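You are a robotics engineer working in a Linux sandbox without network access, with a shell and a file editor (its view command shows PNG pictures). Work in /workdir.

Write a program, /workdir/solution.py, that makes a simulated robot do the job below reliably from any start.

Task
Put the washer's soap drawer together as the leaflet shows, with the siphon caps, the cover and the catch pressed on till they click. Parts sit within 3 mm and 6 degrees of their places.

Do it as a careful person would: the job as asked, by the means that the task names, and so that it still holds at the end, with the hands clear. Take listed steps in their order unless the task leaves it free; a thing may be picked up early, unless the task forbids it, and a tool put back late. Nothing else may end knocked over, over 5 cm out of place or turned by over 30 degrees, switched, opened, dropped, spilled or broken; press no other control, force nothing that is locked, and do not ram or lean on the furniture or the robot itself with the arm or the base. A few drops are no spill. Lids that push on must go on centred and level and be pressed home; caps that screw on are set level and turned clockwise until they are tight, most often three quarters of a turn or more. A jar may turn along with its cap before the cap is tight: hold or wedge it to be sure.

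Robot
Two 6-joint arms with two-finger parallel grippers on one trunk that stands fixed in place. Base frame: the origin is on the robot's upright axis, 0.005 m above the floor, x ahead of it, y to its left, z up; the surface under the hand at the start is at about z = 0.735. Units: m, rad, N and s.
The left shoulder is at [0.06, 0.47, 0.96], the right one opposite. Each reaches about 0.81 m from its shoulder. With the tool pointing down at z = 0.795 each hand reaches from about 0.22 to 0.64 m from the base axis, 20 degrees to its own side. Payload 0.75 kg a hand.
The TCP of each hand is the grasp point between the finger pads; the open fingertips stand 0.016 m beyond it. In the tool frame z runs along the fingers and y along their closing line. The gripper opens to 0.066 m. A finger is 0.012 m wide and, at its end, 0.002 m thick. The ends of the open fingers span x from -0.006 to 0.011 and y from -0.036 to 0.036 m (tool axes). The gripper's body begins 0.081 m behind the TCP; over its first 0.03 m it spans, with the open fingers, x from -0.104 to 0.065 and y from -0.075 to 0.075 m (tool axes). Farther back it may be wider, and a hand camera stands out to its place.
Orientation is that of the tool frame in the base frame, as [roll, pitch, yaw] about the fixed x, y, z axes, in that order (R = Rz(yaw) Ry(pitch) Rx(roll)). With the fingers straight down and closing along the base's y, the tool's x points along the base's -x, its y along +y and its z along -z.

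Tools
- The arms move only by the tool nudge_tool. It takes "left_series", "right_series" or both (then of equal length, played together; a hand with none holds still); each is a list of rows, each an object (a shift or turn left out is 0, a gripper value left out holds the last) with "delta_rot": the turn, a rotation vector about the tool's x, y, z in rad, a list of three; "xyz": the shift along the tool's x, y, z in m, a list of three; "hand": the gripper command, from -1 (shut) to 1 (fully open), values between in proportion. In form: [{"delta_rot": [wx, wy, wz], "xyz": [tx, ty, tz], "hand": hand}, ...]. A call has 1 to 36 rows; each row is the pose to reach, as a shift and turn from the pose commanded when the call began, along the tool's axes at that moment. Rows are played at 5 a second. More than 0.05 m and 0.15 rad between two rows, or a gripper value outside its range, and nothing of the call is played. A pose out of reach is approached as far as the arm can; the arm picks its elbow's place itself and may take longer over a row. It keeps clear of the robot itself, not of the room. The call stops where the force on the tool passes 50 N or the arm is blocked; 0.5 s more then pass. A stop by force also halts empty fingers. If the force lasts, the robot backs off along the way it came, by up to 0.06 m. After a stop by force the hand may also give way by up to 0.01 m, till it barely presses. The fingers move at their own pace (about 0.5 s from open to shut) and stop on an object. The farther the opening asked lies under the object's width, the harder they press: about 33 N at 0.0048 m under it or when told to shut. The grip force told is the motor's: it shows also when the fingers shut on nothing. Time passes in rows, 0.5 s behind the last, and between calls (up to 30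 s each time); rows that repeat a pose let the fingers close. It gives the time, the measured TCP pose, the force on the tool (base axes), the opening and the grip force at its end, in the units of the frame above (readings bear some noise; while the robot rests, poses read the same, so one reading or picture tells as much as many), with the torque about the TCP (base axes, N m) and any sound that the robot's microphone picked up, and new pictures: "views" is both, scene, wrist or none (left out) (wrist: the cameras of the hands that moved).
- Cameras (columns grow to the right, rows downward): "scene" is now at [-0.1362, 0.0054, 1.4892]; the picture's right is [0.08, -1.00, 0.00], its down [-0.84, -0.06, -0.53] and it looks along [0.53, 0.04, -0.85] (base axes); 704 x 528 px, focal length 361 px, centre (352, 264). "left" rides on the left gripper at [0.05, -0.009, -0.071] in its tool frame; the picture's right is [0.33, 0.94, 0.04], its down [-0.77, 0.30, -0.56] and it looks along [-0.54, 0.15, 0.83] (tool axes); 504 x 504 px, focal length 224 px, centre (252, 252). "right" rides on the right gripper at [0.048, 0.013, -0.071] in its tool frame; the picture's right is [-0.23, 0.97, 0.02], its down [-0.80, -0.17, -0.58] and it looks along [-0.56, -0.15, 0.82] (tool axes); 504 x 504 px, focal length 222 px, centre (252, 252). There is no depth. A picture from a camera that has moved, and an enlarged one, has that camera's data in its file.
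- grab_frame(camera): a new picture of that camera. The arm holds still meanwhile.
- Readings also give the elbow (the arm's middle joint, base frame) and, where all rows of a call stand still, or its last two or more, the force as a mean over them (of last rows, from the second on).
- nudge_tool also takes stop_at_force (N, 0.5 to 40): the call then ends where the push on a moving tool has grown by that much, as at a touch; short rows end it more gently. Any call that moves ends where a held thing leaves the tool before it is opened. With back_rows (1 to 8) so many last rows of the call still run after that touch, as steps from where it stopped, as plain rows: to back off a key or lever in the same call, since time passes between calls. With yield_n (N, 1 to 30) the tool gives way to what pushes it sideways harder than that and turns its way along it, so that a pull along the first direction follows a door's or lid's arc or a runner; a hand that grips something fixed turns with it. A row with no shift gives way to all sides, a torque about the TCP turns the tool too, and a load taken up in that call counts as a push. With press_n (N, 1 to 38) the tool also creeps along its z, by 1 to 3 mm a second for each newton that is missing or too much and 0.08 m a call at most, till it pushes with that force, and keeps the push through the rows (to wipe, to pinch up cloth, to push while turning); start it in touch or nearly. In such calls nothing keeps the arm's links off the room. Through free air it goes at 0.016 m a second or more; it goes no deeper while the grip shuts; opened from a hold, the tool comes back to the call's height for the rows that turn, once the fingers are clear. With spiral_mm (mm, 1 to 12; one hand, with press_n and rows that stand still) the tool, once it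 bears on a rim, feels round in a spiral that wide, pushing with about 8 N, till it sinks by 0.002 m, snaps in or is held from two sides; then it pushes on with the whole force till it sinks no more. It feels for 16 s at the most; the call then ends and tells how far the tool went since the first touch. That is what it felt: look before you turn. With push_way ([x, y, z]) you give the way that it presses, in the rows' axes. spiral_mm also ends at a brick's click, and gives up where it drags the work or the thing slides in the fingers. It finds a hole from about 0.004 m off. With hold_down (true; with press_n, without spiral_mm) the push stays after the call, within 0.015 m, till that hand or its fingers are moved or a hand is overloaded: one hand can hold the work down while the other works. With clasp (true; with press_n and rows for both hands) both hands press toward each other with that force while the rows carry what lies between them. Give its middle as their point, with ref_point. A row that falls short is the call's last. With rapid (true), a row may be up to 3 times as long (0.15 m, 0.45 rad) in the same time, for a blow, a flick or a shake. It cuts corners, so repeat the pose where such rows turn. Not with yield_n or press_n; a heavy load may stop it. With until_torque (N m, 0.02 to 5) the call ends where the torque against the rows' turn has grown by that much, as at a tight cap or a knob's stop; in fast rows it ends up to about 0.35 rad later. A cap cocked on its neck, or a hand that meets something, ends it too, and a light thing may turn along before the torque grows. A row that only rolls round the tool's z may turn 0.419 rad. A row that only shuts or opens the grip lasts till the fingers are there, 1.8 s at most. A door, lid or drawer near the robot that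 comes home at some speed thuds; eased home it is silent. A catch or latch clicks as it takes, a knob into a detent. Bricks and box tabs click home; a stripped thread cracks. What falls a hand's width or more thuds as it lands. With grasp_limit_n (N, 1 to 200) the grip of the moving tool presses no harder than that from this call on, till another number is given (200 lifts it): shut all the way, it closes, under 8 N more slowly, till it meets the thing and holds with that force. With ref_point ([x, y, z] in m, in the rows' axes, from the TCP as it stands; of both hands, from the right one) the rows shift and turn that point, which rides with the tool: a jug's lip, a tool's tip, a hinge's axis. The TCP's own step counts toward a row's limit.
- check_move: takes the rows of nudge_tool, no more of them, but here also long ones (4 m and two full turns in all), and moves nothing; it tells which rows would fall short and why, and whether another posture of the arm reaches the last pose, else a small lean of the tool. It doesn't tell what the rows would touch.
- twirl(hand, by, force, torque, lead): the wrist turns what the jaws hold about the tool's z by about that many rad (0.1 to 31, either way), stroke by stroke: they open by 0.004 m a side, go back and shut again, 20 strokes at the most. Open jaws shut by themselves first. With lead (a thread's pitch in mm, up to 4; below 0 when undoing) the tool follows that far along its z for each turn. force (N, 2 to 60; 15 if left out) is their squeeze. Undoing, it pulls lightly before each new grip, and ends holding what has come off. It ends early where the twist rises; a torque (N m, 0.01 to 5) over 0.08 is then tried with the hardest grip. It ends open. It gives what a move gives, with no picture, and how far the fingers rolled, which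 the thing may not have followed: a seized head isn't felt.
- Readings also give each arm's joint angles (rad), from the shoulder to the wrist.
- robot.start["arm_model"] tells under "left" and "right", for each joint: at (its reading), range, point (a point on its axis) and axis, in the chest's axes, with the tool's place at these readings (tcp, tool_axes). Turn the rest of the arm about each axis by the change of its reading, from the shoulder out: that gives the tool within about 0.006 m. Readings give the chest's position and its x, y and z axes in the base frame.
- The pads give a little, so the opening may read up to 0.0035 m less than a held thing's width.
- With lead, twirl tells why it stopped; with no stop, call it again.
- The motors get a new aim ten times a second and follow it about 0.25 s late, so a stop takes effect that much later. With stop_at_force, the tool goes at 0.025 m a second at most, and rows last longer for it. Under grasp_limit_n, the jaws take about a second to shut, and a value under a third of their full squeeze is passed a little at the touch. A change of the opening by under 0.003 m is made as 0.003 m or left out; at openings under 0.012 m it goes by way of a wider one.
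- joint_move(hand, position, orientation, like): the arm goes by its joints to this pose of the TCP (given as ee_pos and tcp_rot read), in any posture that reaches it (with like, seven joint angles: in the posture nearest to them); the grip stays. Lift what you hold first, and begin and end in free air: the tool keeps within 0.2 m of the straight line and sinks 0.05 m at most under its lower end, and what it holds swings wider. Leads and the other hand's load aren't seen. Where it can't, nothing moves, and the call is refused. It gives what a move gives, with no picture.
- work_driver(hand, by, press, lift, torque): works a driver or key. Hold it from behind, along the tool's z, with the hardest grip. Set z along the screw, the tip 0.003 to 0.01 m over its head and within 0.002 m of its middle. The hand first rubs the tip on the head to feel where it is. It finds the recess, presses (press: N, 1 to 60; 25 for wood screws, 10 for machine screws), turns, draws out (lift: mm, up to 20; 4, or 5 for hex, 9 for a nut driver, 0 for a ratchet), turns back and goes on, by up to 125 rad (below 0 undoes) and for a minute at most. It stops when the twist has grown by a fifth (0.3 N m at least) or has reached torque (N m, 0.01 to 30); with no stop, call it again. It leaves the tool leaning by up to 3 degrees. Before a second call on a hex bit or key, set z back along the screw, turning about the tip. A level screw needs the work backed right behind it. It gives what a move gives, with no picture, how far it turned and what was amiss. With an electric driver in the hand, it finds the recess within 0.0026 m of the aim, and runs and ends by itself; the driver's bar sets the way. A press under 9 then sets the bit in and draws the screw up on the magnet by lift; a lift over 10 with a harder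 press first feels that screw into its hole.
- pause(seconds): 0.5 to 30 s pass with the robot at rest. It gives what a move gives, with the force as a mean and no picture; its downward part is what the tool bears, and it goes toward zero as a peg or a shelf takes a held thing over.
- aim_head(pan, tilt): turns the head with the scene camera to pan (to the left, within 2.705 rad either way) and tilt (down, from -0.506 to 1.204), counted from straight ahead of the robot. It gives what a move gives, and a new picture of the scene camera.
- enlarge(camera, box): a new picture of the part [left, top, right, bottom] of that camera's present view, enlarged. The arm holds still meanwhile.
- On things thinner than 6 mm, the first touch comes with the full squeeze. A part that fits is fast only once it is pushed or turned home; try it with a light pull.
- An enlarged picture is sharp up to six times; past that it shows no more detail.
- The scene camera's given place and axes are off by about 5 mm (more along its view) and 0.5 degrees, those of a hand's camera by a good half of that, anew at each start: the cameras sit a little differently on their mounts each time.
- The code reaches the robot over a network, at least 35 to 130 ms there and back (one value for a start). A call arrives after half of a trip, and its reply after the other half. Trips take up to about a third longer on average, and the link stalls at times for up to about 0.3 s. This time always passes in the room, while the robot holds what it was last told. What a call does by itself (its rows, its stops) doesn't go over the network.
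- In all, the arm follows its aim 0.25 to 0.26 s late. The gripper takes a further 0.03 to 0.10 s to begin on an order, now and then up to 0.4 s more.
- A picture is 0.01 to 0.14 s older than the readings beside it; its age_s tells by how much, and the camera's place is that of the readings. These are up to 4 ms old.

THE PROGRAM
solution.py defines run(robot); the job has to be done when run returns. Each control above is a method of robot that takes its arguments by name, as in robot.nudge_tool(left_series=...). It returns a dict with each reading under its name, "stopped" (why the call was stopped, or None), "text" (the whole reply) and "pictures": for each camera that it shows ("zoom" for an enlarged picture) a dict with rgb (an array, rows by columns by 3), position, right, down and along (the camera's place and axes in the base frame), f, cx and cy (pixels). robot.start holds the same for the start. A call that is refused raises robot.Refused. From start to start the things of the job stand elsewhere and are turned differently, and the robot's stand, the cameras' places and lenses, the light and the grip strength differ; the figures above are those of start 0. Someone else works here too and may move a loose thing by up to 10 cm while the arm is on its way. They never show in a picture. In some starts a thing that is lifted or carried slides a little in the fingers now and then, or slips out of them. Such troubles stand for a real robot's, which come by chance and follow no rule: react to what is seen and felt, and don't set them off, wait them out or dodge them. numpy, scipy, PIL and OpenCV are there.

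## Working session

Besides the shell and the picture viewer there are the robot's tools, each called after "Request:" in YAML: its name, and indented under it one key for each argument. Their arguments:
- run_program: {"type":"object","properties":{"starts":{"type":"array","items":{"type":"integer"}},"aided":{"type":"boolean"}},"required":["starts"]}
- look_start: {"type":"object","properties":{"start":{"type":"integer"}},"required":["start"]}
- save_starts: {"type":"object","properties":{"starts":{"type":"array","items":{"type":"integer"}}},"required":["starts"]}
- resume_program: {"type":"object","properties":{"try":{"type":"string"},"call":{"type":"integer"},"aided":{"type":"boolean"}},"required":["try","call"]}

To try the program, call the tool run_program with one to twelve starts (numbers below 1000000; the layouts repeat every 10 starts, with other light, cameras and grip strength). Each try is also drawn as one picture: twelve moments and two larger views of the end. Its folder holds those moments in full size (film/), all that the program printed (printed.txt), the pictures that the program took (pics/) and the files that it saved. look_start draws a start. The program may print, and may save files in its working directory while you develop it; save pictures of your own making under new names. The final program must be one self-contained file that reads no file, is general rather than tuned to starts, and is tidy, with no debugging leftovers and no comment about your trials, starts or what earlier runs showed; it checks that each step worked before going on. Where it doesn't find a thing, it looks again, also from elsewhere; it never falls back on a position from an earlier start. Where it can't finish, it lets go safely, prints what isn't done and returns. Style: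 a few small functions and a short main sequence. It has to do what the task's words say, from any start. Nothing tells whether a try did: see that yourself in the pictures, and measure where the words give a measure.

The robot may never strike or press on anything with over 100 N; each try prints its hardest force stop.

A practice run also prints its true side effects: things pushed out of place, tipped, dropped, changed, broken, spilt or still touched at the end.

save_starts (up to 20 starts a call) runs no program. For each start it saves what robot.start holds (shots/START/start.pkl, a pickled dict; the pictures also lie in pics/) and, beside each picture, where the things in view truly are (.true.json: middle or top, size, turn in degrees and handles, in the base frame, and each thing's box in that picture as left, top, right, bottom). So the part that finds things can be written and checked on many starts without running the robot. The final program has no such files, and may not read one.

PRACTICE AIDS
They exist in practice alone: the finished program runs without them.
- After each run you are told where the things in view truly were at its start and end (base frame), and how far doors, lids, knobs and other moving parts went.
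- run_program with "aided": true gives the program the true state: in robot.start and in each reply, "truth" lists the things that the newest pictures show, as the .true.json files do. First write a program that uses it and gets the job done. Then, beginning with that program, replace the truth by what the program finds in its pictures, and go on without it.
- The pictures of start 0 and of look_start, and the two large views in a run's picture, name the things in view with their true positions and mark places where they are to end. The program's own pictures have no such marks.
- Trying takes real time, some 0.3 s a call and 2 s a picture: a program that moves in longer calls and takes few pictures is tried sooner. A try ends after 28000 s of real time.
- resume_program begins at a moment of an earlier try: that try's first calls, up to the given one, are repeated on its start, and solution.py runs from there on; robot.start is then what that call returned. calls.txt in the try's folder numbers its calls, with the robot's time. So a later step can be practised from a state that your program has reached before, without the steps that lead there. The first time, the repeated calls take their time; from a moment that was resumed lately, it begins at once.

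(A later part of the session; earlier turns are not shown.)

```bash
cd /workdir && cat src/c_fit.py src/d_arm.py
```

```text
# ---------------------------------------------------------------- fitting shapes to pictures

def camera_pose(raw):
    return pose(raw['position'], turn_of(np.array([raw['right'], raw['down'], raw['along']]).T))


class Picture:
    """A picture with its lens, the camera's pose T, and the bodies that ride along in front of the camera."""

    def __init__(self, raw, T, riders=()):
        self.rgb, self.f, self.centre = np.asarray(raw['rgb']), raw['f'], np.array([raw['cx'], raw['cy']]) - 0.5
        self.T, self.riders, self.size = T, riders, np.array(self.rgb.shape[1::-1])
        self.smooth = cv2.GaussianBlur(self.rgb.astype(np.float32), (0, 0), 0.7)

    @property
    def eye(self):
        return self.T[:3, 3]

    @property
    def fingers(self):
        return [(shape, self.T @ T) for shape, T in self.riders]

    def project(self, points):
        local = (points - self.eye) @ self.T[:3, :3]
        return self.centre + self.f * local[..., :2] / np.maximum(local[..., 2:], 1e-3)

    def on_level(self, pixels, z):
        flat = (np.asarray(pixels) - self.centre) / self.f
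        rays = np.concatenate([flat, np.ones_like(flat[..., :1])], axis=-1) @ self.T[:3, :3].T
        return self.eye + rays * (z - self.eye[2]) / np.minimum(rays[..., 2:], -1e-3)

    def shows(self, points, screens=()):
        """Which points lie in the picture and not behind the fingers or one of the (shape, pose) screens."""
        pixels = self.project(points)
        seen = ((pixels > 3) & (pixels < self.size - 4)).all(axis=1)
        rays = unit(points - self.eye)
        for shape, T in [*self.fingers, *screens]:
            near = seen & (norm(np.cross(rays, apply(T, shape.middle) - self.eye), axis=1) < shape.reach)
            if near.any():
                seen[near] = shape.crossing(apply(inv(T), self.eye), apply(inv(T), points[near] - rays[near] * MM)) > 1
        return seen

    def colours(self, pixels):
        return cv2.remap(self.smooth, pixels.astype(np.float32), None, cv2.INTER_LINEAR,
                         borderMode=cv2.BORDER_REPLICATE)

    def coloured(self, colour):
        low, high = np.array(COLOURS[colour][:3]).T
        hsv = cv2.cvtColor(self.smooth / 256, cv2.COLOR_RGB2HSV)
        shown = ((hsv >= low) & (hsv <= high)).all(axis=2)
        if colour == 'print':
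            window = np.ones((int(self.f / 14) | 1,) * 2)
            ink = cv2.morphologyEx(hsv[..., 2], cv2.MORPH_BLACKHAT, np.ones((7, 7))) > 0.05
            shown = np.all([cv2.morphologyEx(np.uint8(m), cv2.MORPH_CLOSE, window) for m in (shown, ink)], axis=0)
        return shown

    def silhouette(self, bodies, shrink=1):
        canvas = np.zeros(self.size[::-1] // shrink, np.uint8)
        for shape, T in bodies:
            for solid in shape.solids:
                corners = solid.corners + solid.radius * unit(solid.corners - solid.corners.mean(axis=0))
                pixels = np.clip((self.project(apply(T, corners)) + 0.5) / shrink - 0.5, -2000, 2000)
                cv2.fillConvexPoly(canvas, cv2.convexHull((pixels * 8).astype(np.int32)), 1, shift=3)
        return canvas


class EdgeMatch:
    """The picture's edges that lie within some pixels across each visible edge of a part."""

    def __init__(self, pic, part, T, span, screens):
        points, tangents, out, outline = part.shape.edges_from(apply(inv(T), pic.eye))
        seen = pic.shows(apply(T, points), screens)
        self.pic, self.points, outline = pic, points[seen], outline[seen]
        self.pixels = pic.project(apply(T, self.points))
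        along = unit(pic.project(apply(T, self.points + tangents[seen] * 1e-4)) - self.pixels)
        self.across = along[:, ::-1] * [1, -1]
        outward = pic.project(apply(T, self.points + out[seen] * 1e-4)) - self.pixels
        self.across *= np.sign(dots(self.across, outward) + 1e-12)[:, None]
        steps = np.arange(-span - 2, span + 3.0)
        self.places = self.strength = np.zeros((0, 1))
        if not seen.any():
            return
        strip = self.pixels[:, None] + steps[:, None] * self.across[:, None]
        left, middle, right = (pic.colours(strip + k * along[:, None]) for k in (-1.5, 0, 1.5))
        colour = (left + middle + right) / 3
        fall, sideways = (colour[:, :-2] - colour[:, 2:]) / 2, (left - right)[:, 1:-1] / 3
        slope = np.where(outline[:, None], fall @ np.float32(COLOURS[part.colour][3]), norm(fall, axis=2) * 0.58)
        a, b, c = slope[:, :-2], slope[:, 1:-1], slope[:, 2:]
        peak = (b > a) & (b >= c) & (b > 1.5) & (norm(sideways, axis=2) < 0.5 * norm(fall, axis=2))[:, 1:-1]
        strength = np.where(peak, b / (abs(b) + 8), 0)
        places = steps[2:-2] + np.where(peak, 0.5 * (a - c) / np.minimum(a - 2 * b + c, -1e-6), 0)
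        best = np.argsort(-strength, axis=1)[:, :5]
        self.places, self.strength = (np.take_along_axis(v, best, axis=1) for v in (places, strength))

    def pull(self, T, pivot, width):
        """Per edge point: how it moves with the pose, how far off the picture's edge is, and its weight."""
        points = apply(T, self.points)
        pixels = self.pic.project(points)
        off = self.places - dots(pixels - self.pixels, self.across)[:, None]
        weights = self.strength ** 2 * np.exp(-0.5 * (off / width) ** 2)
        total = weights.sum(axis=1)
        depth = (points - self.pic.eye) @ self.pic.T[:3, 2]
        local = np.c_[self.pic.f * self.across, -dots(self.across, pixels - self.pic.centre)] / depth[:, None]
        shift = local @ self.pic.T[:3, :3].T
        return (np.c_[shift, np.cross(points - pivot, shift)],
                (weights * off).sum(axis=1) / (total + 1e-9), total / (total + 0.1))


class Fit:
    """Refines a part's pose by its edges, sought up to a span (m) away.

    The doubt is the first pose's spread: sideways and in height (mm), in tilt and in heading (degrees).
    """

    def __init__(self, part, T, pics, doubt, span, screens=()):
        pivot, moved = apply(T, part.shape.middle), np.zeros(6)
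        prior = np.diag(np.repeat(np.array(doubt) * [MM, MM, DEG, DEG], [2, 1, 2, 1]) ** -2.0)
        zooms = np.array([pic.f / norm(pivot - pic.eye) for pic in pics])
        spans = np.minimum(span * zooms, 70)
        for stage in range(2 + int(np.log(max(spans.max() / 3, 1)) / np.log(1.5) + 0.5)):
            reaches = np.maximum(spans / 1.5 ** stage, 3).round()
            self.matches = [EdgeMatch(pic, part, T, reach, screens) for pic, reach in zip(pics, reaches)]
            for share in (2, 2.5, 3):
                pulls = [match.pull(T, pivot, reach / share) for match, reach in zip(self.matches, reaches)]
                J, off, weight = map(np.concatenate, zip(*pulls))
                trust = weight / np.repeat(0.5 + reaches / share, [len(p[1]) for p in pulls]) ** 2
                step = np.linalg.solve((J.T * trust) @ J + prior, J.T @ (trust * off) - prior @ moved)
                T = shifted(step[:3]) @ about(pivot, step[3:]) @ T
                pivot, moved = pivot + step[:3], moved + step
        self.T, self.count = T, len(off)
        matched = ((weight > 0.25) * np.exp(-0.5 * off ** 2)).sum()
        self.score = matched / (len(off) + 15) - 0.002 * moved @ prior @ moved


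def best_fit(part, starts, pics, doubt, span, screens=(), enough=1.0):
    """The best of the fits from several first poses; it stops at one that scores enough."""
    best = None
    for T in starts:
        fit = Fit(part, T, pics, doubt, span, screens)
        best = fit if best is None or fit.score > best.score else best
        if best.score >= enough:
            break
    return best


def scattered(part, T, doubt, count):
    """A pose, and others strewn around it by the doubt."""
    spread = np.repeat(np.array(doubt) * [MM, MM, DEG, DEG], [2, 1, 2, 1])
    steps = np.random.default_rng(0).normal(size=(count - 1, 6)) * spread * 0.7
    return [T] + [shifted(s[:3]) @ about(apply(T, part.shape.middle), s[3:]) @ T for s in steps]


# ---------------------------------------------------------------- the arms

UPPER_ARM, FOREARM, PALM = 0.30593, 0.29992, 0.19971
TIP = shifted([0.003, 0, 0.0155])                       # the middle between the fingertips, from the TCP
JOINT_LOW, JOINT_HIGH = np.array([[-2.0, -0.9, 0.32, -2.2, 0.25, -3.0], [2.0, 1.4, 2.5, 2.2, 2.15, 3.0]])
STIFFNESS = np.array([43, 265, 227, 78, 37, 10.4])      # N m / rad
STICTION = np.array([0.17, 0.76, 0.3, 0.14, 0.15, 0.14]) * DEG  # how far each joint trails its command
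SAG = np.array([0, 0.45, -0.1, 0, 0, 0]) * DEG
WIDEST = 0.066


def finger_hulls(opening, sections):
    return [hull([(x, side * (opening / 2 + y), z) for z, xs, ys in sections for x in xs for y in ys], 0.01)
            for side in (1, -1)]


FINGER = [(0, (-5, 5), (0, 1.6)), (-50, (-23.5, 14.6), (5.2, 24.2))]
KNUCKLE = [FINGER[1], (-60, (-27, 25), (6.3, 27)), (-97, (-27, 25), (7, 27))]


@functools.lru_cache(maxsize=None)
def fingers_shape(opening):
    return Shape(finger_hulls(opening, FINGER) + finger_hulls(opening, KNUCKLE), 3)


@functools.lru_cache(maxsize=None)
def hand_shape(opening):
    """Fingers, rail, camera, bracket and wrist at an opening in mm."""
    bracket = hull((x, y, z) for x, z in ((-30, -125), (-72, -116), (-107, -120), (-120, -150), (-30, -180))
                   for y in (-23, 23))
    return Shape(finger_hulls(opening, FINGER + KNUCKLE) + [
        box((-27, 32), (-75, 75), (-122, -96)), box((30, 64), (-28, 28), (-116, -86)), bracket,
        box((-36, 36), (-36, 36), (-255, -120))], 3)


class Arm:
    """One arm. Poses are those of the fingertips, corrected for the offsets of the joints' readings."""

    def __init__(self, robot, name, side):
        self.robot, self.name, self.side = robot, name, side
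        self.shoulder = np.array([0.06, 0.47 * side, 0.96])
        self.home = np.array([0.1 * side, 0, 1.6, 0, 1.5, 0])
        self.offsets, self.lead, self.grip = np.zeros(6), np.zeros(6), 1.0
        self.load = self.hold = None                    # the part in the hand, and its pose there
        self.read(robot.start)
        self.mount = inv(self.T) @ camera_pose(robot.start['pictures'][name])
        self.relax()

    def frames(self, q):
        links = [shifted(self.shoulder) @ turned(Z, q[0]), turned(Y, q[1]), shifted(Z * UPPER_ARM) @ turned(Y, q[2]),
                 shifted(Z * FOREARM) @ turned(Z, q[3]), turned(Y, q[4]), turned(Z, q[5]), shifted(Z * PALM) @ TIP]
        return list(itertools.accumulate(links, np.matmul))

    def forward(self, q):
        return self.frames(q)[-1]

    def joints(self, T):
        T = T @ inv(TIP)
        wrist = T[..., :3, 3] - T[..., :3, 2] * PALM - self.shoulder
        reach, waist = norm(wrist, axis=-1), np.arctan2(wrist[..., 1], wrist[..., 0])
        bend = np.arccos(np.clip((reach ** 2 - UPPER_ARM ** 2 - FOREARM ** 2) / (2 * UPPER_ARM * FOREARM), -1, 0.99))
        lift = np.arccos(wrist[..., 2] / reach) - np.arctan2(FOREARM * np.sin(bend), UPPER_ARM + FOREARM * np.cos(bend))
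        M = turned(Y, -lift - bend) @ turned(Z, -waist) @ T
        return np.stack([waist, lift, bend, np.arctan2(M[..., 1, 2], M[..., 0, 2]),
                         np.arccos(np.clip(M[..., 2, 2], -1, 1)), np.arctan2(M[..., 2, 1], -M[..., 2, 0])], axis=-1)

    def strain(self, T, slack=0.0):
        """A cost that grows toward the joints' limits; inf beyond them."""
        q = self.joints(T)
        margin = np.minimum(np.minimum(q, q - self.offsets) - JOINT_LOW, JOINT_HIGH - q + self.offsets) + slack
        return np.where(margin > 0, 2 * np.exp(-abs(margin) / 0.15), np.inf).sum(axis=-1)

    def read(self, reply):
        turn = Rotation.from_euler('xyz', reply[self.name + '_tcp_rot']).as_rotvec()
        self.reading = self.joints(pose(reply[self.name + '_ee_pos'], turn) @ TIP)
        self.opening = reply[self.name + '_gripper_width']

    @property
    def q(self):
        return self.reading + self.offsets

    @property
    def T(self):
        return self.forward(self.q)

    def relax(self):
        """In free air: counts the next move from where the arm has really got to."""
        self.goal, self.aim = self.reading, self.reading + self.lead - SAG

    def play(self, aims):
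        """Sends joint commands as rows of the tool, and returns what was heard and told."""
        steps, told = [self.aim], ''
        for aim in aims:
            change = inv(self.forward(steps[-1])) @ self.forward(aim)
            count = 1 + int(max(norm(change[:3, 3]) / 0.04, norm(turn_of(change)) / 0.13))
            steps += list(np.linspace(steps[-1], aim, count + 1)[1:])
        steps.append(steps[-1])
        for first in range(1, len(steps), 36):
            batch = steps[first:first + 36]
            moves = [TIP @ inv(self.forward(self.aim)) @ self.forward(aim) @ inv(TIP) for aim in batch]
            rows = [{'xyz': T[:3, 3].tolist(), 'delta_rot': turn_of(T).tolist(), 'hand': self.grip} for T in moves]
            reply = self.robot.nudge_tool(**{self.name + '_series': rows}, views='none')
            self.read(reply)
            self.aim, told = batch[-1], told + reply['text']
            if reply['stopped']:
                self.relax()
                raise Setback(f"the {self.name} arm stopped: {reply['stopped']}")
        return told

    def follow(self, path, free=True):
        """Moves through the poses, each joint's command leading by what its friction holds it back."""
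        aims = []
        for goal in self.joints(np.array(path)) - self.offsets:
            self.lead = np.clip(self.lead + 12 * (goal - self.goal), -STICTION, STICTION)
            self.goal = goal
            aims.append(goal + self.lead - SAG)
        told = self.play(aims)
        if free:
            self.relax()
        return told

    def go(self, *stops, step=0.01, free=True):
        stops = [self.forward(self.goal + self.offsets), *stops]
        return self.follow([T for a, b in zip(stops, stops[1:]) for T in line(a, b, step)], free)

    def lean(self, force):
        """The change of the joint commands under which the resting fingertips exert a force."""
        *frames, tip = self.frames(self.q)
        levers = [np.cross(T[:3, :3] @ axis, tip[:3, 3] - T[:3, 3]) for T, axis in zip(frames, (Z, Y, Y, Z, Y, Z))]
        return np.array(levers) @ force / STIFFNESS

    def unload(self):
        """Stops pushing on what the hand touches."""
        self.play([self.reading + self.lead - SAG])
        self.relax()

    def set_opening(self, opening):
        self.grip = float(np.clip(2 * opening / WIDEST - 1, -1, 1))
        return self.play([self.aim] * 3)

    def lens(self, raw=None):
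        """A picture as seen from where the camera is now."""
        raw = raw or self.robot.start['pictures'][self.name]
        return Picture(raw, self.T @ self.mount, [(fingers_shape(round(self.opening / MM)), inv(self.mount))])

    def picture(self):
        return self.lens(self.robot.grab_frame(camera=self.name)['pictures'][self.name])

    def close_up(self, points, margin):
        """An enlarged picture of the points, with a margin (m) around them."""
        lens = self.lens()
        rim = lens.project(points[:, None] + margin * np.vstack([lens.T[:3, :2].T, -lens.T[:3, :2].T]))
        low, high = np.clip([rim.min(axis=(0, 1)), rim.max(axis=(0, 1))], 0, lens.size)
        half = int(np.clip(max(high - low) / 2, lens.size.min() / 12, lens.size.min() / 2))
        x, y = np.clip((low + high) / 2, half, lens.size - half).astype(int).tolist()
        reply = self.robot.enlarge(camera=self.name, box=[x - half, y - half, x + half, y + half])
        return self.lens(reply['pictures']['zoom'])

    def bodies(self, T, opening=None):
        """The hand and its load at a pose."""
        hand = hand_shape(round((self.opening if opening is None else opening) / MM))
        return [(hand, T)] + ([(self.load.shape, T @ self.hold)] if self.load else [])
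```

```bash
cd /workdir && cat src/e_cell.py src/f_see.py
```

```text
# ---------------------------------------------------------------- the work place, and moving about in it

STAND = Shape([box((-200, 185), (-700, 700), (650, 835)), *(rod(60, s * 470, 110, (800, 1000), 0, 8) for s in BOTH)], 30)
FOREARM_SHAPE = Shape([box((-30, 30), (-35, 35), (0, 330))], 20)


class Cell:
    """What is known of the arms, the table and the things on it."""

    def __init__(self, robot):
        self.arms = [Arm(robot, 'right', -1), Arm(robot, 'left', 1)]
        self.table, self.leaflet = 0.735, leaflet_part()
        self.size_parts(1.0)

    def size_parts(self, scale):
        self.shell, self.board, self.loose = shell_part(scale), board_part(scale), loose_parts(scale)
        self.things = sorted([self.leaflet, self.shell, self.board, *self.loose], key=lambda part: -part.shape.reach)

    def other(self, arm):
        return self.arms[arm is self.arms[0]]

    def place_shell(self, T):
        for part in self.loose:
            if part.seated:
                part.T = T @ inv(self.shell.T) @ part.T
        self.shell.T = T

    def ground(self, part, place):
        """The height on which a part rests at a place."""
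        board = self.board
        if board.T is not None and part is not board and (abs(apply(inv(board.T), place)) < board.shape.high)[:2].all():
            return self.table + 0.01
        return self.table

    def standing(self, *but):
        """The things whose places are known and that are in no hand."""
        loads = [arm.load for arm in self.arms]
        return [part for part in self.things if part.T is not None and part not in (*but, *loads)]

    def bodies(self, *but):
        return [part.body for part in self.standing(*but)]

    def obstacles(self, arm, *but):
        other = self.other(arm)
        return self.bodies(*but) + other.bodies(other.T) + [(FOREARM_SHAPE, other.frames(other.q)[2]), (STAND, np.eye(4))]


def lowest(bodies):
    return min(shape.foot(T) for shape, T in bodies)


def crossing_at(arm, end, level, tuck):
    """A way through the joints' space that stays above a level, with the arm drawn in by a share on the way."""
    def raised(T):
        return shifted(Z * max(0, level - lowest(arm.bodies(T)))) @ T

    a, b = arm.joints(raised(arm.T)), arm.joints(raised(end))
    count = 3 + int(20 * tuck + max(abs(b - a) / [0.05, 0.05, 0.06, 0.09, 0.09, 0.09]))
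    t = np.sin(np.linspace(0, np.pi / 2, count))[:, None] ** 2
    way = a + t * (b - a)
    way += tuck * np.sin(np.pi * t) * (arm.home - way) * [0, 1, 1, 1, 1, 0]
    return np.array([raised(arm.forward(q)) for q in way])


def travel(cell, arm, end, height=0.11):
    """Goes straight up, across at the first clear height from the given one on, and straight down to a pose."""
    others = cell.obstacles(arm)
    for room, tuck, more in itertools.product((0.02, 0.006), (0, 0.35, 0.7), (0, 0.03, 0.06, 0.1, 0.16)):
        way = crossing_at(arm, end, cell.table + height + more, tuck)
        if np.isfinite(arm.strain(way, 0.04)).all() and all(clearance(arm.bodies(T), others, room) >= room for T in way):
            return arm.follow([*line(arm.T, way[0], 0.015), way[0], *way, way[-1], *line(way[-1], end, 0.015)])
    raise Setback(f'the {arm.name} arm has no clear way')


def park(cell, arm):
    if abs(arm.q - arm.home)[:3].max() > 0.15:
        travel(cell, arm, arm.forward(np.r_[arm.home[:5], np.clip(arm.q[5], -2.5, 2.5)]), 0.14)


def view(cell, arm, points, distance, toward=Z, skip=(), height=0.11):
    """Takes the camera to where it sees the points well, from about a distance and a direction."""
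    middle = (points.min(axis=0) + points.max(axis=0)) / 2
    cameras = chains([shifted(middle)], spins(18), turned(Y, np.arange(110, 180, 11) * DEG), spins(18),
                     shifted(-Z * distance * np.array([[1], [1.3], [1.7], [2.3]])), [turned(X, -20 * DEG)])
    tools, sights = cameras @ inv(arm.mount), cameras[:, :3, 3] - middle
    costs = (arm.strain(tools) + 2 * np.arccos(np.clip(unit(sights) @ unit(toward), -1, 1))
             + 2 * norm(sights, axis=1) / distance + 0.1 * abs(arm.joints(tools) - arm.q).sum(axis=1))
    costs[hand_shape(66).foot(tools) < cell.table + height] = np.inf
    others, screens = cell.obstacles(arm), [b for b in cell.obstacles(arm) if b[0] not in [p.shape for p in skip]]
    lens = arm.lens()

    def drawbacks(index):
        lens.T = cameras[index]
        if clearance(arm.bodies(tools[index]), others, 0.04) < 0.04:
            return np.inf
        return 4 * (1 - lens.shows(points, screens).mean())

    best, _ = cheapest(costs, drawbacks, 1500)
    if best is None:
        raise Setback(f'the {arm.name} camera has no free view')
    travel(cell, arm, tools[best], height)


def landmarks(part, T=None):
    return apply(part.T if T is None else T, part.shape.skin[::len(part.shape.skin) // 40])


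# ---------------------------------------------------------------- finding things

SEARCH_SPOTS = [(0.52, 0.05), (0.52, 0.36), (0.68, 0.15), (0.33, 0.2), (0.55, 0.55), (0.3, 0.45), (0.75, 0.4), (0.35, 0.0)]


def evidence(cell, part, pic):
    """Per pixel: 1 where the part's colour shows, 0 where it does not, and in between where something else stands."""
    shown = pic.coloured(part.colour).astype(np.float32)
    alike = (part.colour, 'white' if part.colour == 'grey' else None)
    for thing in cell.standing(part):
        covered = cv2.dilate(pic.silhouette([thing.body]), np.ones((5, 5))) > 0
        shown[covered] = 0.2 if thing is cell.leaflet or thing.colour in alike else np.maximum(shown[covered], 0.2)
    shown[cv2.dilate(pic.silhouette(pic.fingers), np.ones((9, 9))) > 0] = 0.2
    return shown


def blobs(cell, part, pic, count):
    """Places on the table where a patch of the part's colour and size shows, the likeliest first."""
    shown = cv2.resize(evidence(cell, part, pic), pic.size // 2, interpolation=cv2.INTER_AREA)
    pixels = np.stack(np.meshgrid(*map(np.arange, pic.size // 2)), axis=-1) * 2 + 0.5
    places = pic.on_level(pixels, cell.table + apply(part.rests[0], part.shape.middle)[2])
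    size = part.shape.reach * pic.f / 2 / (pic.eye[2] - cell.table)
    peaks = cv2.GaussianBlur(shown, (0, 0), size * 0.35) - cv2.GaussianBlur(shown, (0, 0), size)
    peaks[(abs(places[..., 0] - 0.62) > 0.42) | (abs(places[..., 1]) > 0.7)] = 0
    for _ in range(count):
        if peaks.max() > 0.06:
            place = places.reshape(-1, 3)[peaks.argmax()]
            peaks[norm(places - place, axis=2) < part.shape.reach] = 0
            yield place


def guesses(cell, part, pic, place, count):
    """The resting poses near a place whose outlines best enclose the part's colour."""
    size = part.shape.reach * pic.f / norm(place - pic.eye)
    shrink = max(1, int(size / 22))
    slide = int(0.6 * size / shrink)
    shown = cv2.resize(evidence(cell, part, pic), pic.size // shrink, interpolation=cv2.INTER_AREA)
    shown = np.pad(shown, slide, constant_values=0.2)
    ranked = []
    for rest in part.rests:
        same = len(part.twins) if abs(rest[2, 2]) > 0.99 else 1
        for T in shifted([*place[:2], cell.ground(part, place)]) @ spins(24)[:24 // same] @ rest:
            inside = pic.silhouette([(part.shape, T)], shrink)
            halo = cv2.dilate(inside, np.ones((7, 7))) - inside
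            pattern = np.float32(inside / max(inside.sum(), 1) - halo / max(halo.sum(), 1))
            _, score, _, at = cv2.minMaxLoc(cv2.matchTemplate(shown, pattern, cv2.TM_CCORR))
            middle = apply(T, part.shape.middle)
            found = pic.on_level(pic.project(middle) + (np.array(at) - slide) * shrink, middle[2])
            ranked.append((score, shifted(found - middle) @ T))
    ranked.sort(key=lambda guess: -guess[0])
    return [T for score, T in ranked[:count] if score > 0.2]


def filled(cell, part, T, pic):
    """The share of the part's visible outline's inside that has its colour."""
    rows, columns = np.nonzero(pic.silhouette([(part.shape, T)])[::4, ::4])
    far = pic.eye + (np.c_[(np.c_[columns, rows] * 4 - pic.centre) / pic.f, np.ones(len(rows))]) @ pic.T[:3, :3].T
    depth = np.minimum(part.shape.crossing(apply(inv(T), pic.eye), apply(inv(T), far)), 1)
    seen = (depth < 1) & pic.shows(pic.eye + depth[:, None] * (far - pic.eye), cell.bodies(part))
    return pic.coloured(part.colour)[rows * 4, columns * 4][seen].sum() / (seen.sum() + 10)


def identify(cell, arm, part, place, doubt):
    """Looks closely at a place; the part's fit if it rests there."""
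    pic = arm.close_up(place[None], part.shape.reach * 1.25 + 0.012)
    starts = guesses(cell, part, pic, place, 5)
    starts += [about(apply(T, part.shape.middle), Z * np.pi) @ T for T in starts[:3]]
    fit = best_fit(part, starts, [pic], doubt, part.shape.reach * 0.15, cell.bodies(part))
    if fit and fit.score > 0.2:
        fit = best_fit(part, scattered(part, fit.T, (3, 3, 2, 2), 6), [pic], doubt, 0.004, cell.bodies(part), 0.75)
        note('identify', part, pic, fit, filled(cell, part, fit.T, pic))
        if fit.score > 0.5 and filled(cell, part, fit.T, pic) > 0.45:
            return fit
    return None


def search(cell, parts, doubt=(15, 6, 5, 15)):
    """Looks over the table, from more and more places, till all the parts are found."""
    for part in parts:
        part.T = None
    for spots, arm in itertools.product((SEARCH_SPOTS[:2], SEARCH_SPOTS[2:]), cell.arms):
        for x, y in spots:
            if all(part.T is not None for part in parts):
                return
            park(cell, cell.other(arm))
            patch = np.array([x, y * arm.side, cell.table]) + [(a, b, 0) for a in (-0.1, 0.1) for b in (-0.18, 0, 0.18)]
            view(cell, arm, patch, 0.36, np.array([-0.4, 0.2 * arm.side, 1]), height=0.15)
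            whole = arm.picture()
            for part in [part for part in parts if part.T is None]:
                score = 0
                for place in blobs(cell, part, whole, 3):
                    fit = identify(cell, arm, part, place, doubt) if score < 0.65 else None
                    if fit and fit.score > score:
                        part.T, score = fit.T, fit.score


# ---------------------------------------------------------------- calibration

def calibrate_camera(arm):
    """Corrects the camera's place on the hand by where the fingertips show."""
    shape = Shape(finger_hulls(arm.opening / MM, FINGER), 1)
    pic = arm.close_up(apply(arm.T, [[0, s * arm.opening / 2, 0] for s in BOTH]), 0.018)
    pic.riders = ()
    fit = best_fit(Part('fingers', 'black', shape, 1), [arm.T @ shifted(Z * z) for z in (0, 0.004, -0.004)], [pic],
                   (4, 4, 0.02, 0.02), 0.01)
    note('fingers', None, pic, fit, (inv(arm.T) @ fit.T)[:3, 3] / MM)
    if fit.score > 0.4:
        arm.mount = inv(fit.T) @ pic.T
    return fit.score > 0.4


def shell_sightings(cell, arm):
    """The joints' readings, and the shell's pose from the camera, in several postures."""
    sightings, doubt, shell, mounted = [], (15, 15, 4, 4), cell.shell, False
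    park(cell, cell.other(arm))
    for distance, x, y in ((0.3, -0.3, 0.3), (0.22, 0, 0), (0.24, 0.2, 0.9), (0.36, -0.4, 1.1), (0.24, -0.9, -0.2),
                           (0.33, -1, 0.2), (0.2, -0.5, 0.5)):
        view(cell, arm, landmarks(shell), distance, np.array([x, y * arm.side, 1]), [shell], 0.13)
        mounted = mounted or calibrate_camera(arm)
        pic = arm.close_up(landmarks(shell), 0.035)
        starts = guesses(cell, shell, pic, shell.middle, 1)
        starts = [shifted(apply(T, shell.shape.middle) - shell.middle) @ shell.T for T in starts] + [shell.T]
        fit = best_fit(shell, starts + scattered(shell, starts[0], (10, 10, 3, 3), 14), [pic], doubt, 0.02, enough=0.6)
        fit = best_fit(shell, scattered(shell, fit.T, (2, 3, 1, 1), 5), [pic], doubt, 0.004)
        note('sighting', None, pic, fit)
        if fit.score > 0.45:
            shell.T = fit.T
            sightings.append((arm, arm.reading, inv(pic.T) @ fit.T))
    return sightings


def calibrate(cell):
    """Finds the joints' offsets, the parts' scale and the table's height from many views of the level shell."""
    def shell_pose(values):
        return pose(values[13:16], Z * values[16])

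    def misfits(values):
        rows = [values[:12] / (np.tile([0.7, 2, 2, 2.5, 2.5, 3], 2) * DEG)]
        for arm, reading, seen in sightings:
            offsets = values[:12].reshape(2, 6)[cell.arms.index(arm)]
            camera = arm.forward(reading + offsets) @ arm.mount
            error = inv(camera) @ shell_pose(values) @ inv(shifted(seen[:3, 3] * (values[12] - 1)) @ seen)
            rows += [error[:3, 3] / MM, turn_of(error) / (0.25 * DEG)]
        return np.concatenate(rows)

    search(cell, [cell.leaflet, cell.shell][1:], (20, 20, 5, 15))
    if cell.shell.T is None:
        raise Setback('the shell is not to be seen')
    groups = [shell_sightings(cell, arm) for arm in cell.arms]
    if min(map(len, groups)) < 4:
        raise Setback('the shell did not show well enough')
    sightings, T = sum(groups, []), cell.shell.T
    solved = least_squares(misfits, np.r_[np.zeros(12), 1, T[:3, 3], np.arctan2(T[1, 0], T[0, 0])], loss='soft_l1')
    note('calibrated', None, None, None, solved.x[:12] / DEG, solved.x[12:], np.abs(solved.fun[12:]).reshape(-1, 6).max(axis=1))
    if np.sort(abs(solved.fun))[-6] > 4:
        raise Setback('the views of the shell do not agree')
    for arm, offsets in zip(cell.arms, solved.x[:12].reshape(2, 6)):
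        arm.offsets = offsets
    cell.size_parts(solved.x[12])
    cell.shell.T, cell.table = shell_pose(solved.x), solved.x[15]
```

```bash
cd /workdir && cat src/g_plan.py src/h_handle.py dev/debug.py dev/exp1.py dev/show.py dev/ed.py
```

```text
# ---------------------------------------------------------------- planning grasps

SKEWS = np.array([0, 12, -12, 24, -24]) * DEG           # sideways leans of a hand that takes a far part
REGRASP_COST = 4


def posture_costs(cell, part, tools):
    """Per place, grasp and arm: the cost of holding the hand there, the things around aside."""
    foot = np.stack([hand_shape(round(width / MM) + 8).foot(tools[:, i]) for i, width in enumerate(part.widths)], axis=1)
    room = foot - cell.table
    common = np.where(room > 1.2 * MM, np.exp(-abs(room) / 0.004), np.inf) + 3 * (1 + tools[..., 2, 2]) + part.grasp_costs
    above = shifted(Z * 0.06) @ tools
    return np.stack([common + np.maximum(arm.strain(tools), arm.strain(above)) for arm in cell.arms], axis=-1)


def crowding(bodies, others, least, ample):
    """A cost that is 0 with ample room around the bodies, and inf with less than the least."""
    gap = clearance(bodies, [*others, (STAND, np.eye(4))], ample)
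    return 4 * ((ample - gap) / (ample - least)) ** 2 if gap >= least else np.inf


def hand_crowding(cell, part, tool, opening):
    hand = hand_shape(round(opening / MM))
    return crowding([(hand, tool), (hand, tool @ shifted(-Z * 0.03))], cell.bodies(part), 1.5 * MM, 0.01)


def resting_places(cell, part):
    """Poses in which the part could be laid down on free bits of the table."""
    def drawbacks(spot):
        probe = np.array([[*spot, cell.table + 0.006]])
        return -min(shape.gap(apply(inv(T), probe), part.shape.reach + 0.07) for shape, T in others)

    others = [*cell.bodies(part), (STAND, np.eye(4))]
    steps = sorted(itertools.product(np.arange(-2, 3) * 0.03, repeat=2), key=norm)
    spots = [min(np.add(steps, (x, s * y)), key=drawbacks)
             for x, y in ((0.33, 0.06), (0.34, 0.2), (0.38, 0.36), (0.48, 0.15), (0.53, 0.34)) for s in BOTH]
    return chains(shifted([[*spot, cell.table] for spot in spots]), spins(12), part.rests)


class Move:
    """The first move of the cheapest way to get a part to one of the goals, by way of the table if need be."""

    def __init__(self, cell, part, goals, goal_costs):
        starts, stops = part.T @ part.twins, resting_places(cell, part)
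        starts = shifted(Z * max(0, cell.table - part.shape.foot(part.T))) @ starts
        takes = np.concatenate([starts[:, None] @ part.grasps @ turned(X, skew) for skew in SKEWS])
        places = np.concatenate([np.tile(starts, (len(SKEWS), 1, 1)), stops, goals])
        tools = np.concatenate([takes, places[len(takes):, None] @ part.grasps])
        first, last = len(takes), len(takes) + len(stops)
        skews = np.pad(np.repeat(SKEWS, len(starts)), (0, len(places) - first))
        costs = posture_costs(cell, part, tools) + 14 * abs(skews)[:, None, None]
        costs[last:] += goal_costs[..., None]
        openings = np.minimum(part.widths + 0.009 + 0.03 * abs(skews)[:, None], WIDEST)
        checked = set()
        while True:
            self.cost, way = self.cheapest_way(costs, first, last)
            if not np.isfinite(self.cost):
                raise Setback(f'no grasp gets the {part.name} to its place')
            fresh = {step[:2] for step in way} - checked
            if not fresh:
                break
            for p, g in fresh:
                costs[p, g] += hand_crowding(cell, part, tools[p, g], openings[p, g])
                if first <= p < last and p not in checked:
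                    costs[p] += crowding([(part.shape, places[p])], cell.bodies(part), 0.012, 0.025)
                checked |= {p, (p, g)}
        (p, g, a), (to, _, _) = way[:2]
        self.part, self.arm, self.width, self.opening = part, cell.arms[a], part.widths[g], openings[p, g]
        self.twin, self.grasp, self.skew = part.twins[p % len(starts)], part.grasps[g], skews[p]
        self.place, self.final = places[to], to >= last
        note('plan', part, None, None, self.arm.name, self.cost, len(checked), [(int(p >= last), int(g), int(a), round(float(costs[p, g, a]), 1), int(np.arccos(-tools[p, g, 2, 2].clip(-1, 1)) / DEG), places[p, :2, 3]) for p, g, a in way], self.skew)

    @staticmethod
    def cheapest_way(costs, first, last):
        """The cost and the (place, grasp, arm) steps of the best way from a start, over stops, to a goal."""
        onward = [np.r_[np.full(last, np.inf), np.zeros(len(costs) - last)]]
        held = []
        for _ in range(4):
            held.append((costs + onward[-1][:, None, None]).min(axis=0))
            onward.append(onward[0].copy())
            onward[-1][first:last] = REGRASP_COST + (costs[first:last] + held[-1]).min(axis=(1, 2))
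        totals = (costs[:first] + held[-1]).min(axis=(1, 2))
        way, p = [], totals.argmin()
        while held and p < last:
            g, a = np.unravel_index((costs[p] + held.pop()).argmin(), costs.shape[1:])
            to = (costs[:, g, a] + onward[len(held)]).argmin()
            way, p = way + [(p, g, a), (to, g, a)], to
        return totals.min(), way


def seating_move(cell, part):
    goals = cell.shell.T @ shifted(Z * (part.entry - part.travel)) @ part.seat @ part.twins
    return Move(cell, part, goals, np.tile(part.seat_costs, (len(goals), 1)))


def station_costs(cell, stations):
    """For poses of the shell: how awkward it is to seat the parts that are still loose."""
    total = np.zeros(len(stations))
    for part in cell.loose:
        if not part.seated and part.T is not None:
            grasps = chains([part.seat], part.twins[::1 + len(part.twins) // 8], part.grasps[part.seat_costs == 0])
            tools = stations[:, None] @ grasps
            costs = [arm.strain(tools) + 3 * (1 + tools[..., 2, 2]) + 2 * (arm.side * part.middle[1] < 0)
                     for arm in cell.arms]
            total += np.min(costs, axis=(0, 2))
    return total


def station_move(cell):
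    """The move that brings the shell within easy reach; None if it stands well enough."""
    shell, front = cell.shell, cell.loose[-1]
    turns = np.arange(-6, 6) * 30 * DEG
    places = [(x, y, cell.table) for x in np.arange(0.3, 0.47, 0.025) for y in np.arange(-0.15, 0.16, 0.025)]
    stations = np.vstack([[shell.T], chains(shifted(places), turned(Z, turns + turn_of(shell.T)[2]))])
    costs = station_costs(cell, stations) + 4 * norm(stations[:, :3, 3] - shell.T[:3, 3], axis=1)
    costs[1:] += 2 + 0.6 * np.tile(abs(turns), len(places))
    others = cell.bodies(shell, *(part for part in cell.loose if part.seated))
    for i in np.argsort(costs)[:600]:
        bodies = [(shell.shape, stations[i]), (front.shape, stations[i] @ front.seat)]
        costs[i] += crowding(bodies, others, 0.008 if i else 0.002, 0.035) - 100
    best = [i for i in np.argsort(costs)[:25] if costs[i] < 0]
    note('station', None, None, None, costs[0] + 100, [(round(costs[i] + 100, 1), stations[i, :2, 3], int(turn_of(stations[i])[2] / DEG)) for i in best[:3]])
    if not best or best[0] == 0:
        return None
    return Move(cell, shell, stations[best], np.repeat(costs[best, None] + 100, len(shell.grasps), axis=1))


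# ---------------------------------------------------------------- taking and putting down

def measure(cell, part, T, pics, doubt=(3, 3, 3, 3), tries=10):
    """The part's fit near a pose; first poses farther off are tried where it does not fit at once."""
    screens = cell.bodies(part) + [body for arm in cell.arms for body in arm.bodies(arm.T)[1:] if arm.load is not part]
    screens += [(fingers_shape(round(arm.opening / MM)), arm.T) for arm in cell.arms]
    fit = best_fit(part, scattered(part, T, doubt, tries), pics, doubt, doubt[0] * 1.5 * MM, screens, 0.65)
    note('measure', part, None, fit, 'moved', (apply(fit.T, part.shape.middle) - apply(T, part.shape.middle)) / MM, turn_of(fit.T @ inv(T)) / DEG)
    return fit


def relocate(cell, arm, part, doubt):
    """Measures a resting part anew from where the camera is."""
    fit = measure(cell, part, part.T, [arm.close_up(landmarks(part), 3 * doubt[0] * MM)], doubt)
    if fit.score < 0.4:
        part.T = None
        raise Setback(f'the {part.name} is not where it was')
    if part is cell.shell:
        cell.place_shell(fit.T)
    part.T = fit.T


def regard_load(cell, arm, doubt=(3, 3, 5, 5)):
    """Measures how the part sits in the hand."""
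    part, T = arm.load, arm.T @ arm.hold
    fit = measure(cell, part, T, [arm.close_up(landmarks(part, T), 0.008)], doubt)
    if fit.score < 0.3:
        raise Setback(f'the {part.name} does not sit in the hand as it should')
    arm.hold = inv(arm.T) @ fit.T


def take(cell, move):
    part, arm = move.part, move.arm
    grasp = move.twin @ move.grasp @ turned(X, move.skew)
    park(cell, cell.other(arm))
    arm.set_opening(move.opening + 0.014)
    travel(cell, arm, part.T @ grasp @ shifted(-Z * 0.06))
    relocate(cell, arm, part, (6, 4, 3, 6))
    arm.go(part.T @ grasp @ shifted(-Z * 0.028))
    relocate(cell, arm, part, (2, 2, 2, 2))
    arm.set_opening(move.opening)
    arm.go(part.T @ grasp @ shifted(-Z * 0.02))
    arm.go(part.T @ grasp @ shifted(-Z * 0.016), part.T @ grasp @ shifted(-Z * 0.004), step=0.004)
    arm.go(part.T @ grasp, step=0.002)
    note('at grasp', part, None, None, (inv(part.T @ grasp) @ arm.T)[:3, 3] / MM)
    arm.set_opening(0)
    note('closed', part, None, None, arm.opening / MM, move.width / MM)
    if abs(arm.opening - move.width) > 0.005:
        raise Setback(f'the fingers missed the {part.name}')
    arm.load, arm.hold = part, inv(move.grasp)
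    arm.go(shifted(Z * 0.025) @ arm.T, step=0.005)
    regard_load(cell, arm)


def release(arm):
    """Takes the load off the arm, opens a little and backs out along the fingers."""
    arm.unload()
    if arm.load:
        arm.load.T = arm.T @ arm.hold
    arm.set_opening(arm.opening + 0.011)
    arm.load = None
    arm.go(arm.T @ shifted(-Z * 0.035), step=0.006)


def put_down(cell, arm, place):
    travel(cell, arm, shifted(Z * 0.025) @ place @ inv(arm.hold), 0.025)
    regard_load(cell, arm)
    arm.go(shifted(Z * 0.008) @ place @ inv(arm.hold), step=0.005)
    arm.go(shifted(-Z * 0.005) @ place @ inv(arm.hold), step=0.002, free=False)
    note('down', None, None, None, (arm.T @ arm.hold - place)[:3, 3] / MM)
    release(arm)



# ---- development only
import time, pickle, traceback, os
np.set_printoptions(precision=2, suppress=True, linewidth=220)
OUT = open('out.txt', 'w'); DBG = dict(n=0, calls=0, truth={}, t0=time.time(), cell=None, clock=0)
_print = print
def print(*a): _print(f"[{DBG['calls']}]", *a, file=OUT, flush=True); _print(*a)
def log(*a): _print(f"[{DBG['calls']}]", *[f'{x:.3g}' if isinstance(x, (float, np.floating)) else x for x in a], file=OUT, flush=True)
NAMES = {'shell': 'soap drawer shell', 'cover': 'softener cover', 'gate': 'liquid gate', 'comb': 'powder comb', 'front': 'drawer front', 'catch': 'drawer catch', 'board': 'slotted board', 'rear cap': 'siphon cap', 'front cap': 'siphon cap', 'leaflet': 'leaflet'}
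def truth_err(part, T):
    ts = DBG['truth'].get(NAMES.get(part.name))
    if not ts: return ''
    m = apply(T, part.shape.middle); t = min(ts, key=lambda t: norm(m - t['centre']))
    return f"err{((m - t['centre']) / MM).round().astype(int)} yaw {np.arctan2(T[1,0],T[0,0])/DEG:.0f}/{t['yaw']:.0f} tilt {np.arccos(np.clip(T[2,2],-1,1))/DEG:.0f}/{t['tilt']}"
def note(what, part, pic, fit, *more):
    if fit is None: return log(what, part.name if part else '', *more)
    DBG['n'] += 1; os.makedirs('n', exist_ok=True); ims = []
    for m in fit.matches:
        im = m.pic.rgb.copy(); J, off, w = m.pull(fit.T, np.zeros(3), 1)
        for u, o, ww in zip(m.pic.project(apply(fit.T, m.points)), off, w):
            cv2.circle(im, tuple((u * 16).astype(int).tolist()), 12, (0, 220, 0) if ww > .25 and abs(o) < 1.2 else (255, 0, 0), -1, cv2.LINE_AA, 4)
        cv2.putText(im, f"{DBG['n']} {what} {part.name if part else ''} {fit.score:.2f}", (4, 20), 0, .7, (255, 0, 255), 2); ims.append(im[..., ::-1])
    DBG.setdefault('notes', []).append(dict(what=what, part=part and part.name, T=fit.T, score=fit.score, jpg=[cv2.imencode('.jpg', i)[1] for i in ims], hands=[(a.T, a.opening, a.mount) for a in DBG['cell'].arms], world={p.name: p.T for p in DBG['cell'].standing()}, scale=DBG['cell'].shell.shape.high[0] / .083, table=DBG['cell'].table,
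        pics=[dict(jpg=cv2.imencode('.jpg', m.pic.rgb, [1, 97, cv2.IMWRITE_JPEG_SAMPLING_FACTOR, cv2.IMWRITE_JPEG_SAMPLING_FACTOR_444])[1], f=m.pic.f, cx=m.pic.centre[0] + .5, cy=m.pic.centre[1] + .5, T=m.pic.T) for m in fit.matches]))
    log(f"#{DBG['n']}", what, part.name if part else '', f'{fit.score:.2f}/{fit.count}', truth_err(part, fit.T) if part else '', *more)
class Spy:
    def __init__(s, robot): s.robot, s.start, s.Refused = robot, robot.start, robot.Refused; s.keep(robot.start)
    def keep(s, r):
        DBG['clock'] = r.get('clock', DBG['clock']); DBG['last'] = {**DBG.get('last', {}), **{k: v for k, v in r.items() if k != 'pictures'}}
        t = r.get('truth') or []
        if isinstance(t, dict): t = t.get('things', [])
        for n in {x['name'] for x in t}: DBG['truth'][n] = [x for x in t if x['name'] == n]
        odd = [l for l in r['text'].split('\n') if l and not l.startswith(('left', 'right', 'chest', 'clock', 'head')) and 'picture' not in l and l != 'taken' and 'times; it' not in l]
        if odd or r.get('stopped'): log('TOLD', odd, r.get('stopped'))
    def __getattr__(s, name):
        def call(**k):
            DBG['calls'] += 1; r = getattr(s.robot, name)(**k); s.keep(r); return r
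        return call
_Cell = Cell
class Cell(_Cell):
    def __init__(s, robot): super().__init__(robot); DBG['cell'] = s
def guarded(fn):
    def run(robot):
        try: fn(Spy(robot))
        except Exception: log(traceback.format_exc()); _print('CRASH', traceback.format_exc()[-300:])
        finally:
            pickle.dump(DBG.get('notes', []), open('notes.pkl', 'wb')); log('end', f"real {time.time() - DBG['t0']:.0f} cpu {time.process_time():.0f} clock {DBG['clock']}")
    return run
@guarded
def run(robot):
    cell = Cell(robot)
    calibrate(cell)
    search(cell, [p for p in cell.things if p is not cell.shell])
    log(DBG['truth'].get('leaflet'))
    print('missing', [p.name for p in cell.things if p.T is None])
    move = station_move(cell)
    take(cell, move); put_down(cell, move.arm, move.place)
    for part in cell.loose[1:]:
        try:
            move = seating_move(cell, part); arm = move.arm; back = part.T @ move.twin
            take(cell, move)
            T = shifted([.42, .2*arm.side, .95]) @ turned(Z, -arm.side*70*DEG) @ turned(Y, 125*DEG) @ turned(Z, .7)
            travel(cell, arm, T); regard_load(cell, arm)
            o = cell.other(arm); P = arm.T @ arm.hold
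            for d in ([.3, -arm.side, -.3], [-.8, -arm.side, -.2]):
                tool = None
                for roll in range(0, 360, 30):
                    z = -unit(np.array(d)); x = unit(np.cross(z, Z)); C = np.eye(4); C[:3, :3] = np.array([x, np.cross(z, x), z]).T
                    t = shifted(apply(P, part.shape.middle) - z * .22) @ C @ turned(Z, roll*DEG) @ turned(X, -20*DEG) @ inv(o.mount)
                    if hand_shape(66).foot(t) > cell.table + .1 and (tool is None or o.strain(t) < o.strain(tool)): tool = t
                if tool is None or not np.isfinite(o.strain(tool)): log('noview'); continue
                travel(cell, o, tool); measure(cell, part, P, [o.close_up(landmarks(part, P), .01)], (8, 8, 4, 4))
            park(cell, o); put_down(cell, arm, back)
        except Setback as e:
            log('setback', e); break
import sys,pickle,cv2,numpy as np
# show.py RUN cols size n n n ...   (RUN:n also allowed)
run,c,sz=sys.argv[1],int(sys.argv[2]),int(sys.argv[3]);ims=[];C={}
for a in sys.argv[4:]:
    r,n=a.split(':') if ':' in a else (run,a)
    if r not in C:C[r]=pickle.load(open(f'/workdir/runs/{r}/notes.pkl','rb'))
    lo,hi=(n.split('-')+[n])[:2]
    for k in range(int(lo),int(hi)+1): ims+=[cv2.resize(cv2.imdecode(j,1),(sz,sz),interpolation=cv2.INTER_AREA) for j in C[r][k-1]['jpg']]
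ims+=[ims[0]*0]*(-len(ims)%c)
cv2.imwrite('/tmp/s.png',np.vstack([np.hstack(ims[i:i+c]) for i in range(0,len(ims),c)]))
def sub(f,a,b,n=1):
    f='/workdir/'+(f if '/' in f else 'src/'+f+'.py');s=open(f).read()
    assert s.count(a)>=1 and (n!=1 or s.count(a)==1),(f,s.count(a),a[:60]);open(f,'w').write(s.replace(a,b))
def cut(f,a,b,new):
    f='/workdir/'+(f if '/' in f else 'src/'+f+'.py');s=open(f).read();i=s.index(a);j=s.index(b,i+1) if b else len(s);open(f,'w').write(s[:i]+new+s[j:])
```

View /workdir/start0/pics/000_scene.png

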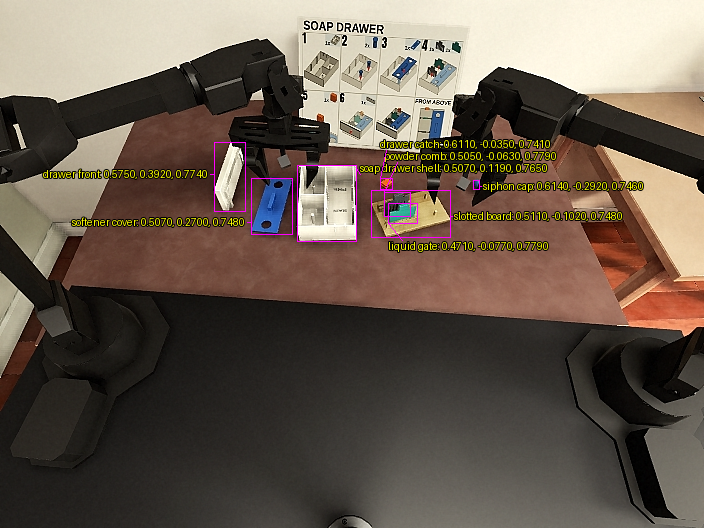

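```bash
cd /workdir && ls . runs runs/013 runs/013/* | head -120; cat runs/013/out.txt | cut -c1-260 | tail -90
```

```text
.:
dev
mont.py
pics
runs
shots
solution.py
src
start0

runs:
002_start0
003_start1
003_start10
003_start14
003_start17
003_start2
003_start3
003_start4
003_start5
003_start6
003_start7
003_start8
003_start9
004_start0
005_start0
006_start0
006_start25
006_start4
006_start9
007_start0
007_start25
007_start9
008_start25
008_start9
009_start9
010_start0
010_start1
010_start2
010_start3
010_start4
010_start5
010_start6
010_start7
010_start8
010_start9
011_start4
012_start0
013_start0ls: cannot access 'runs/013': No such file or directory
ls: cannot access 'runs/013/*': No such file or directory
cat: runs/013/out.txt: No such file or directory
```

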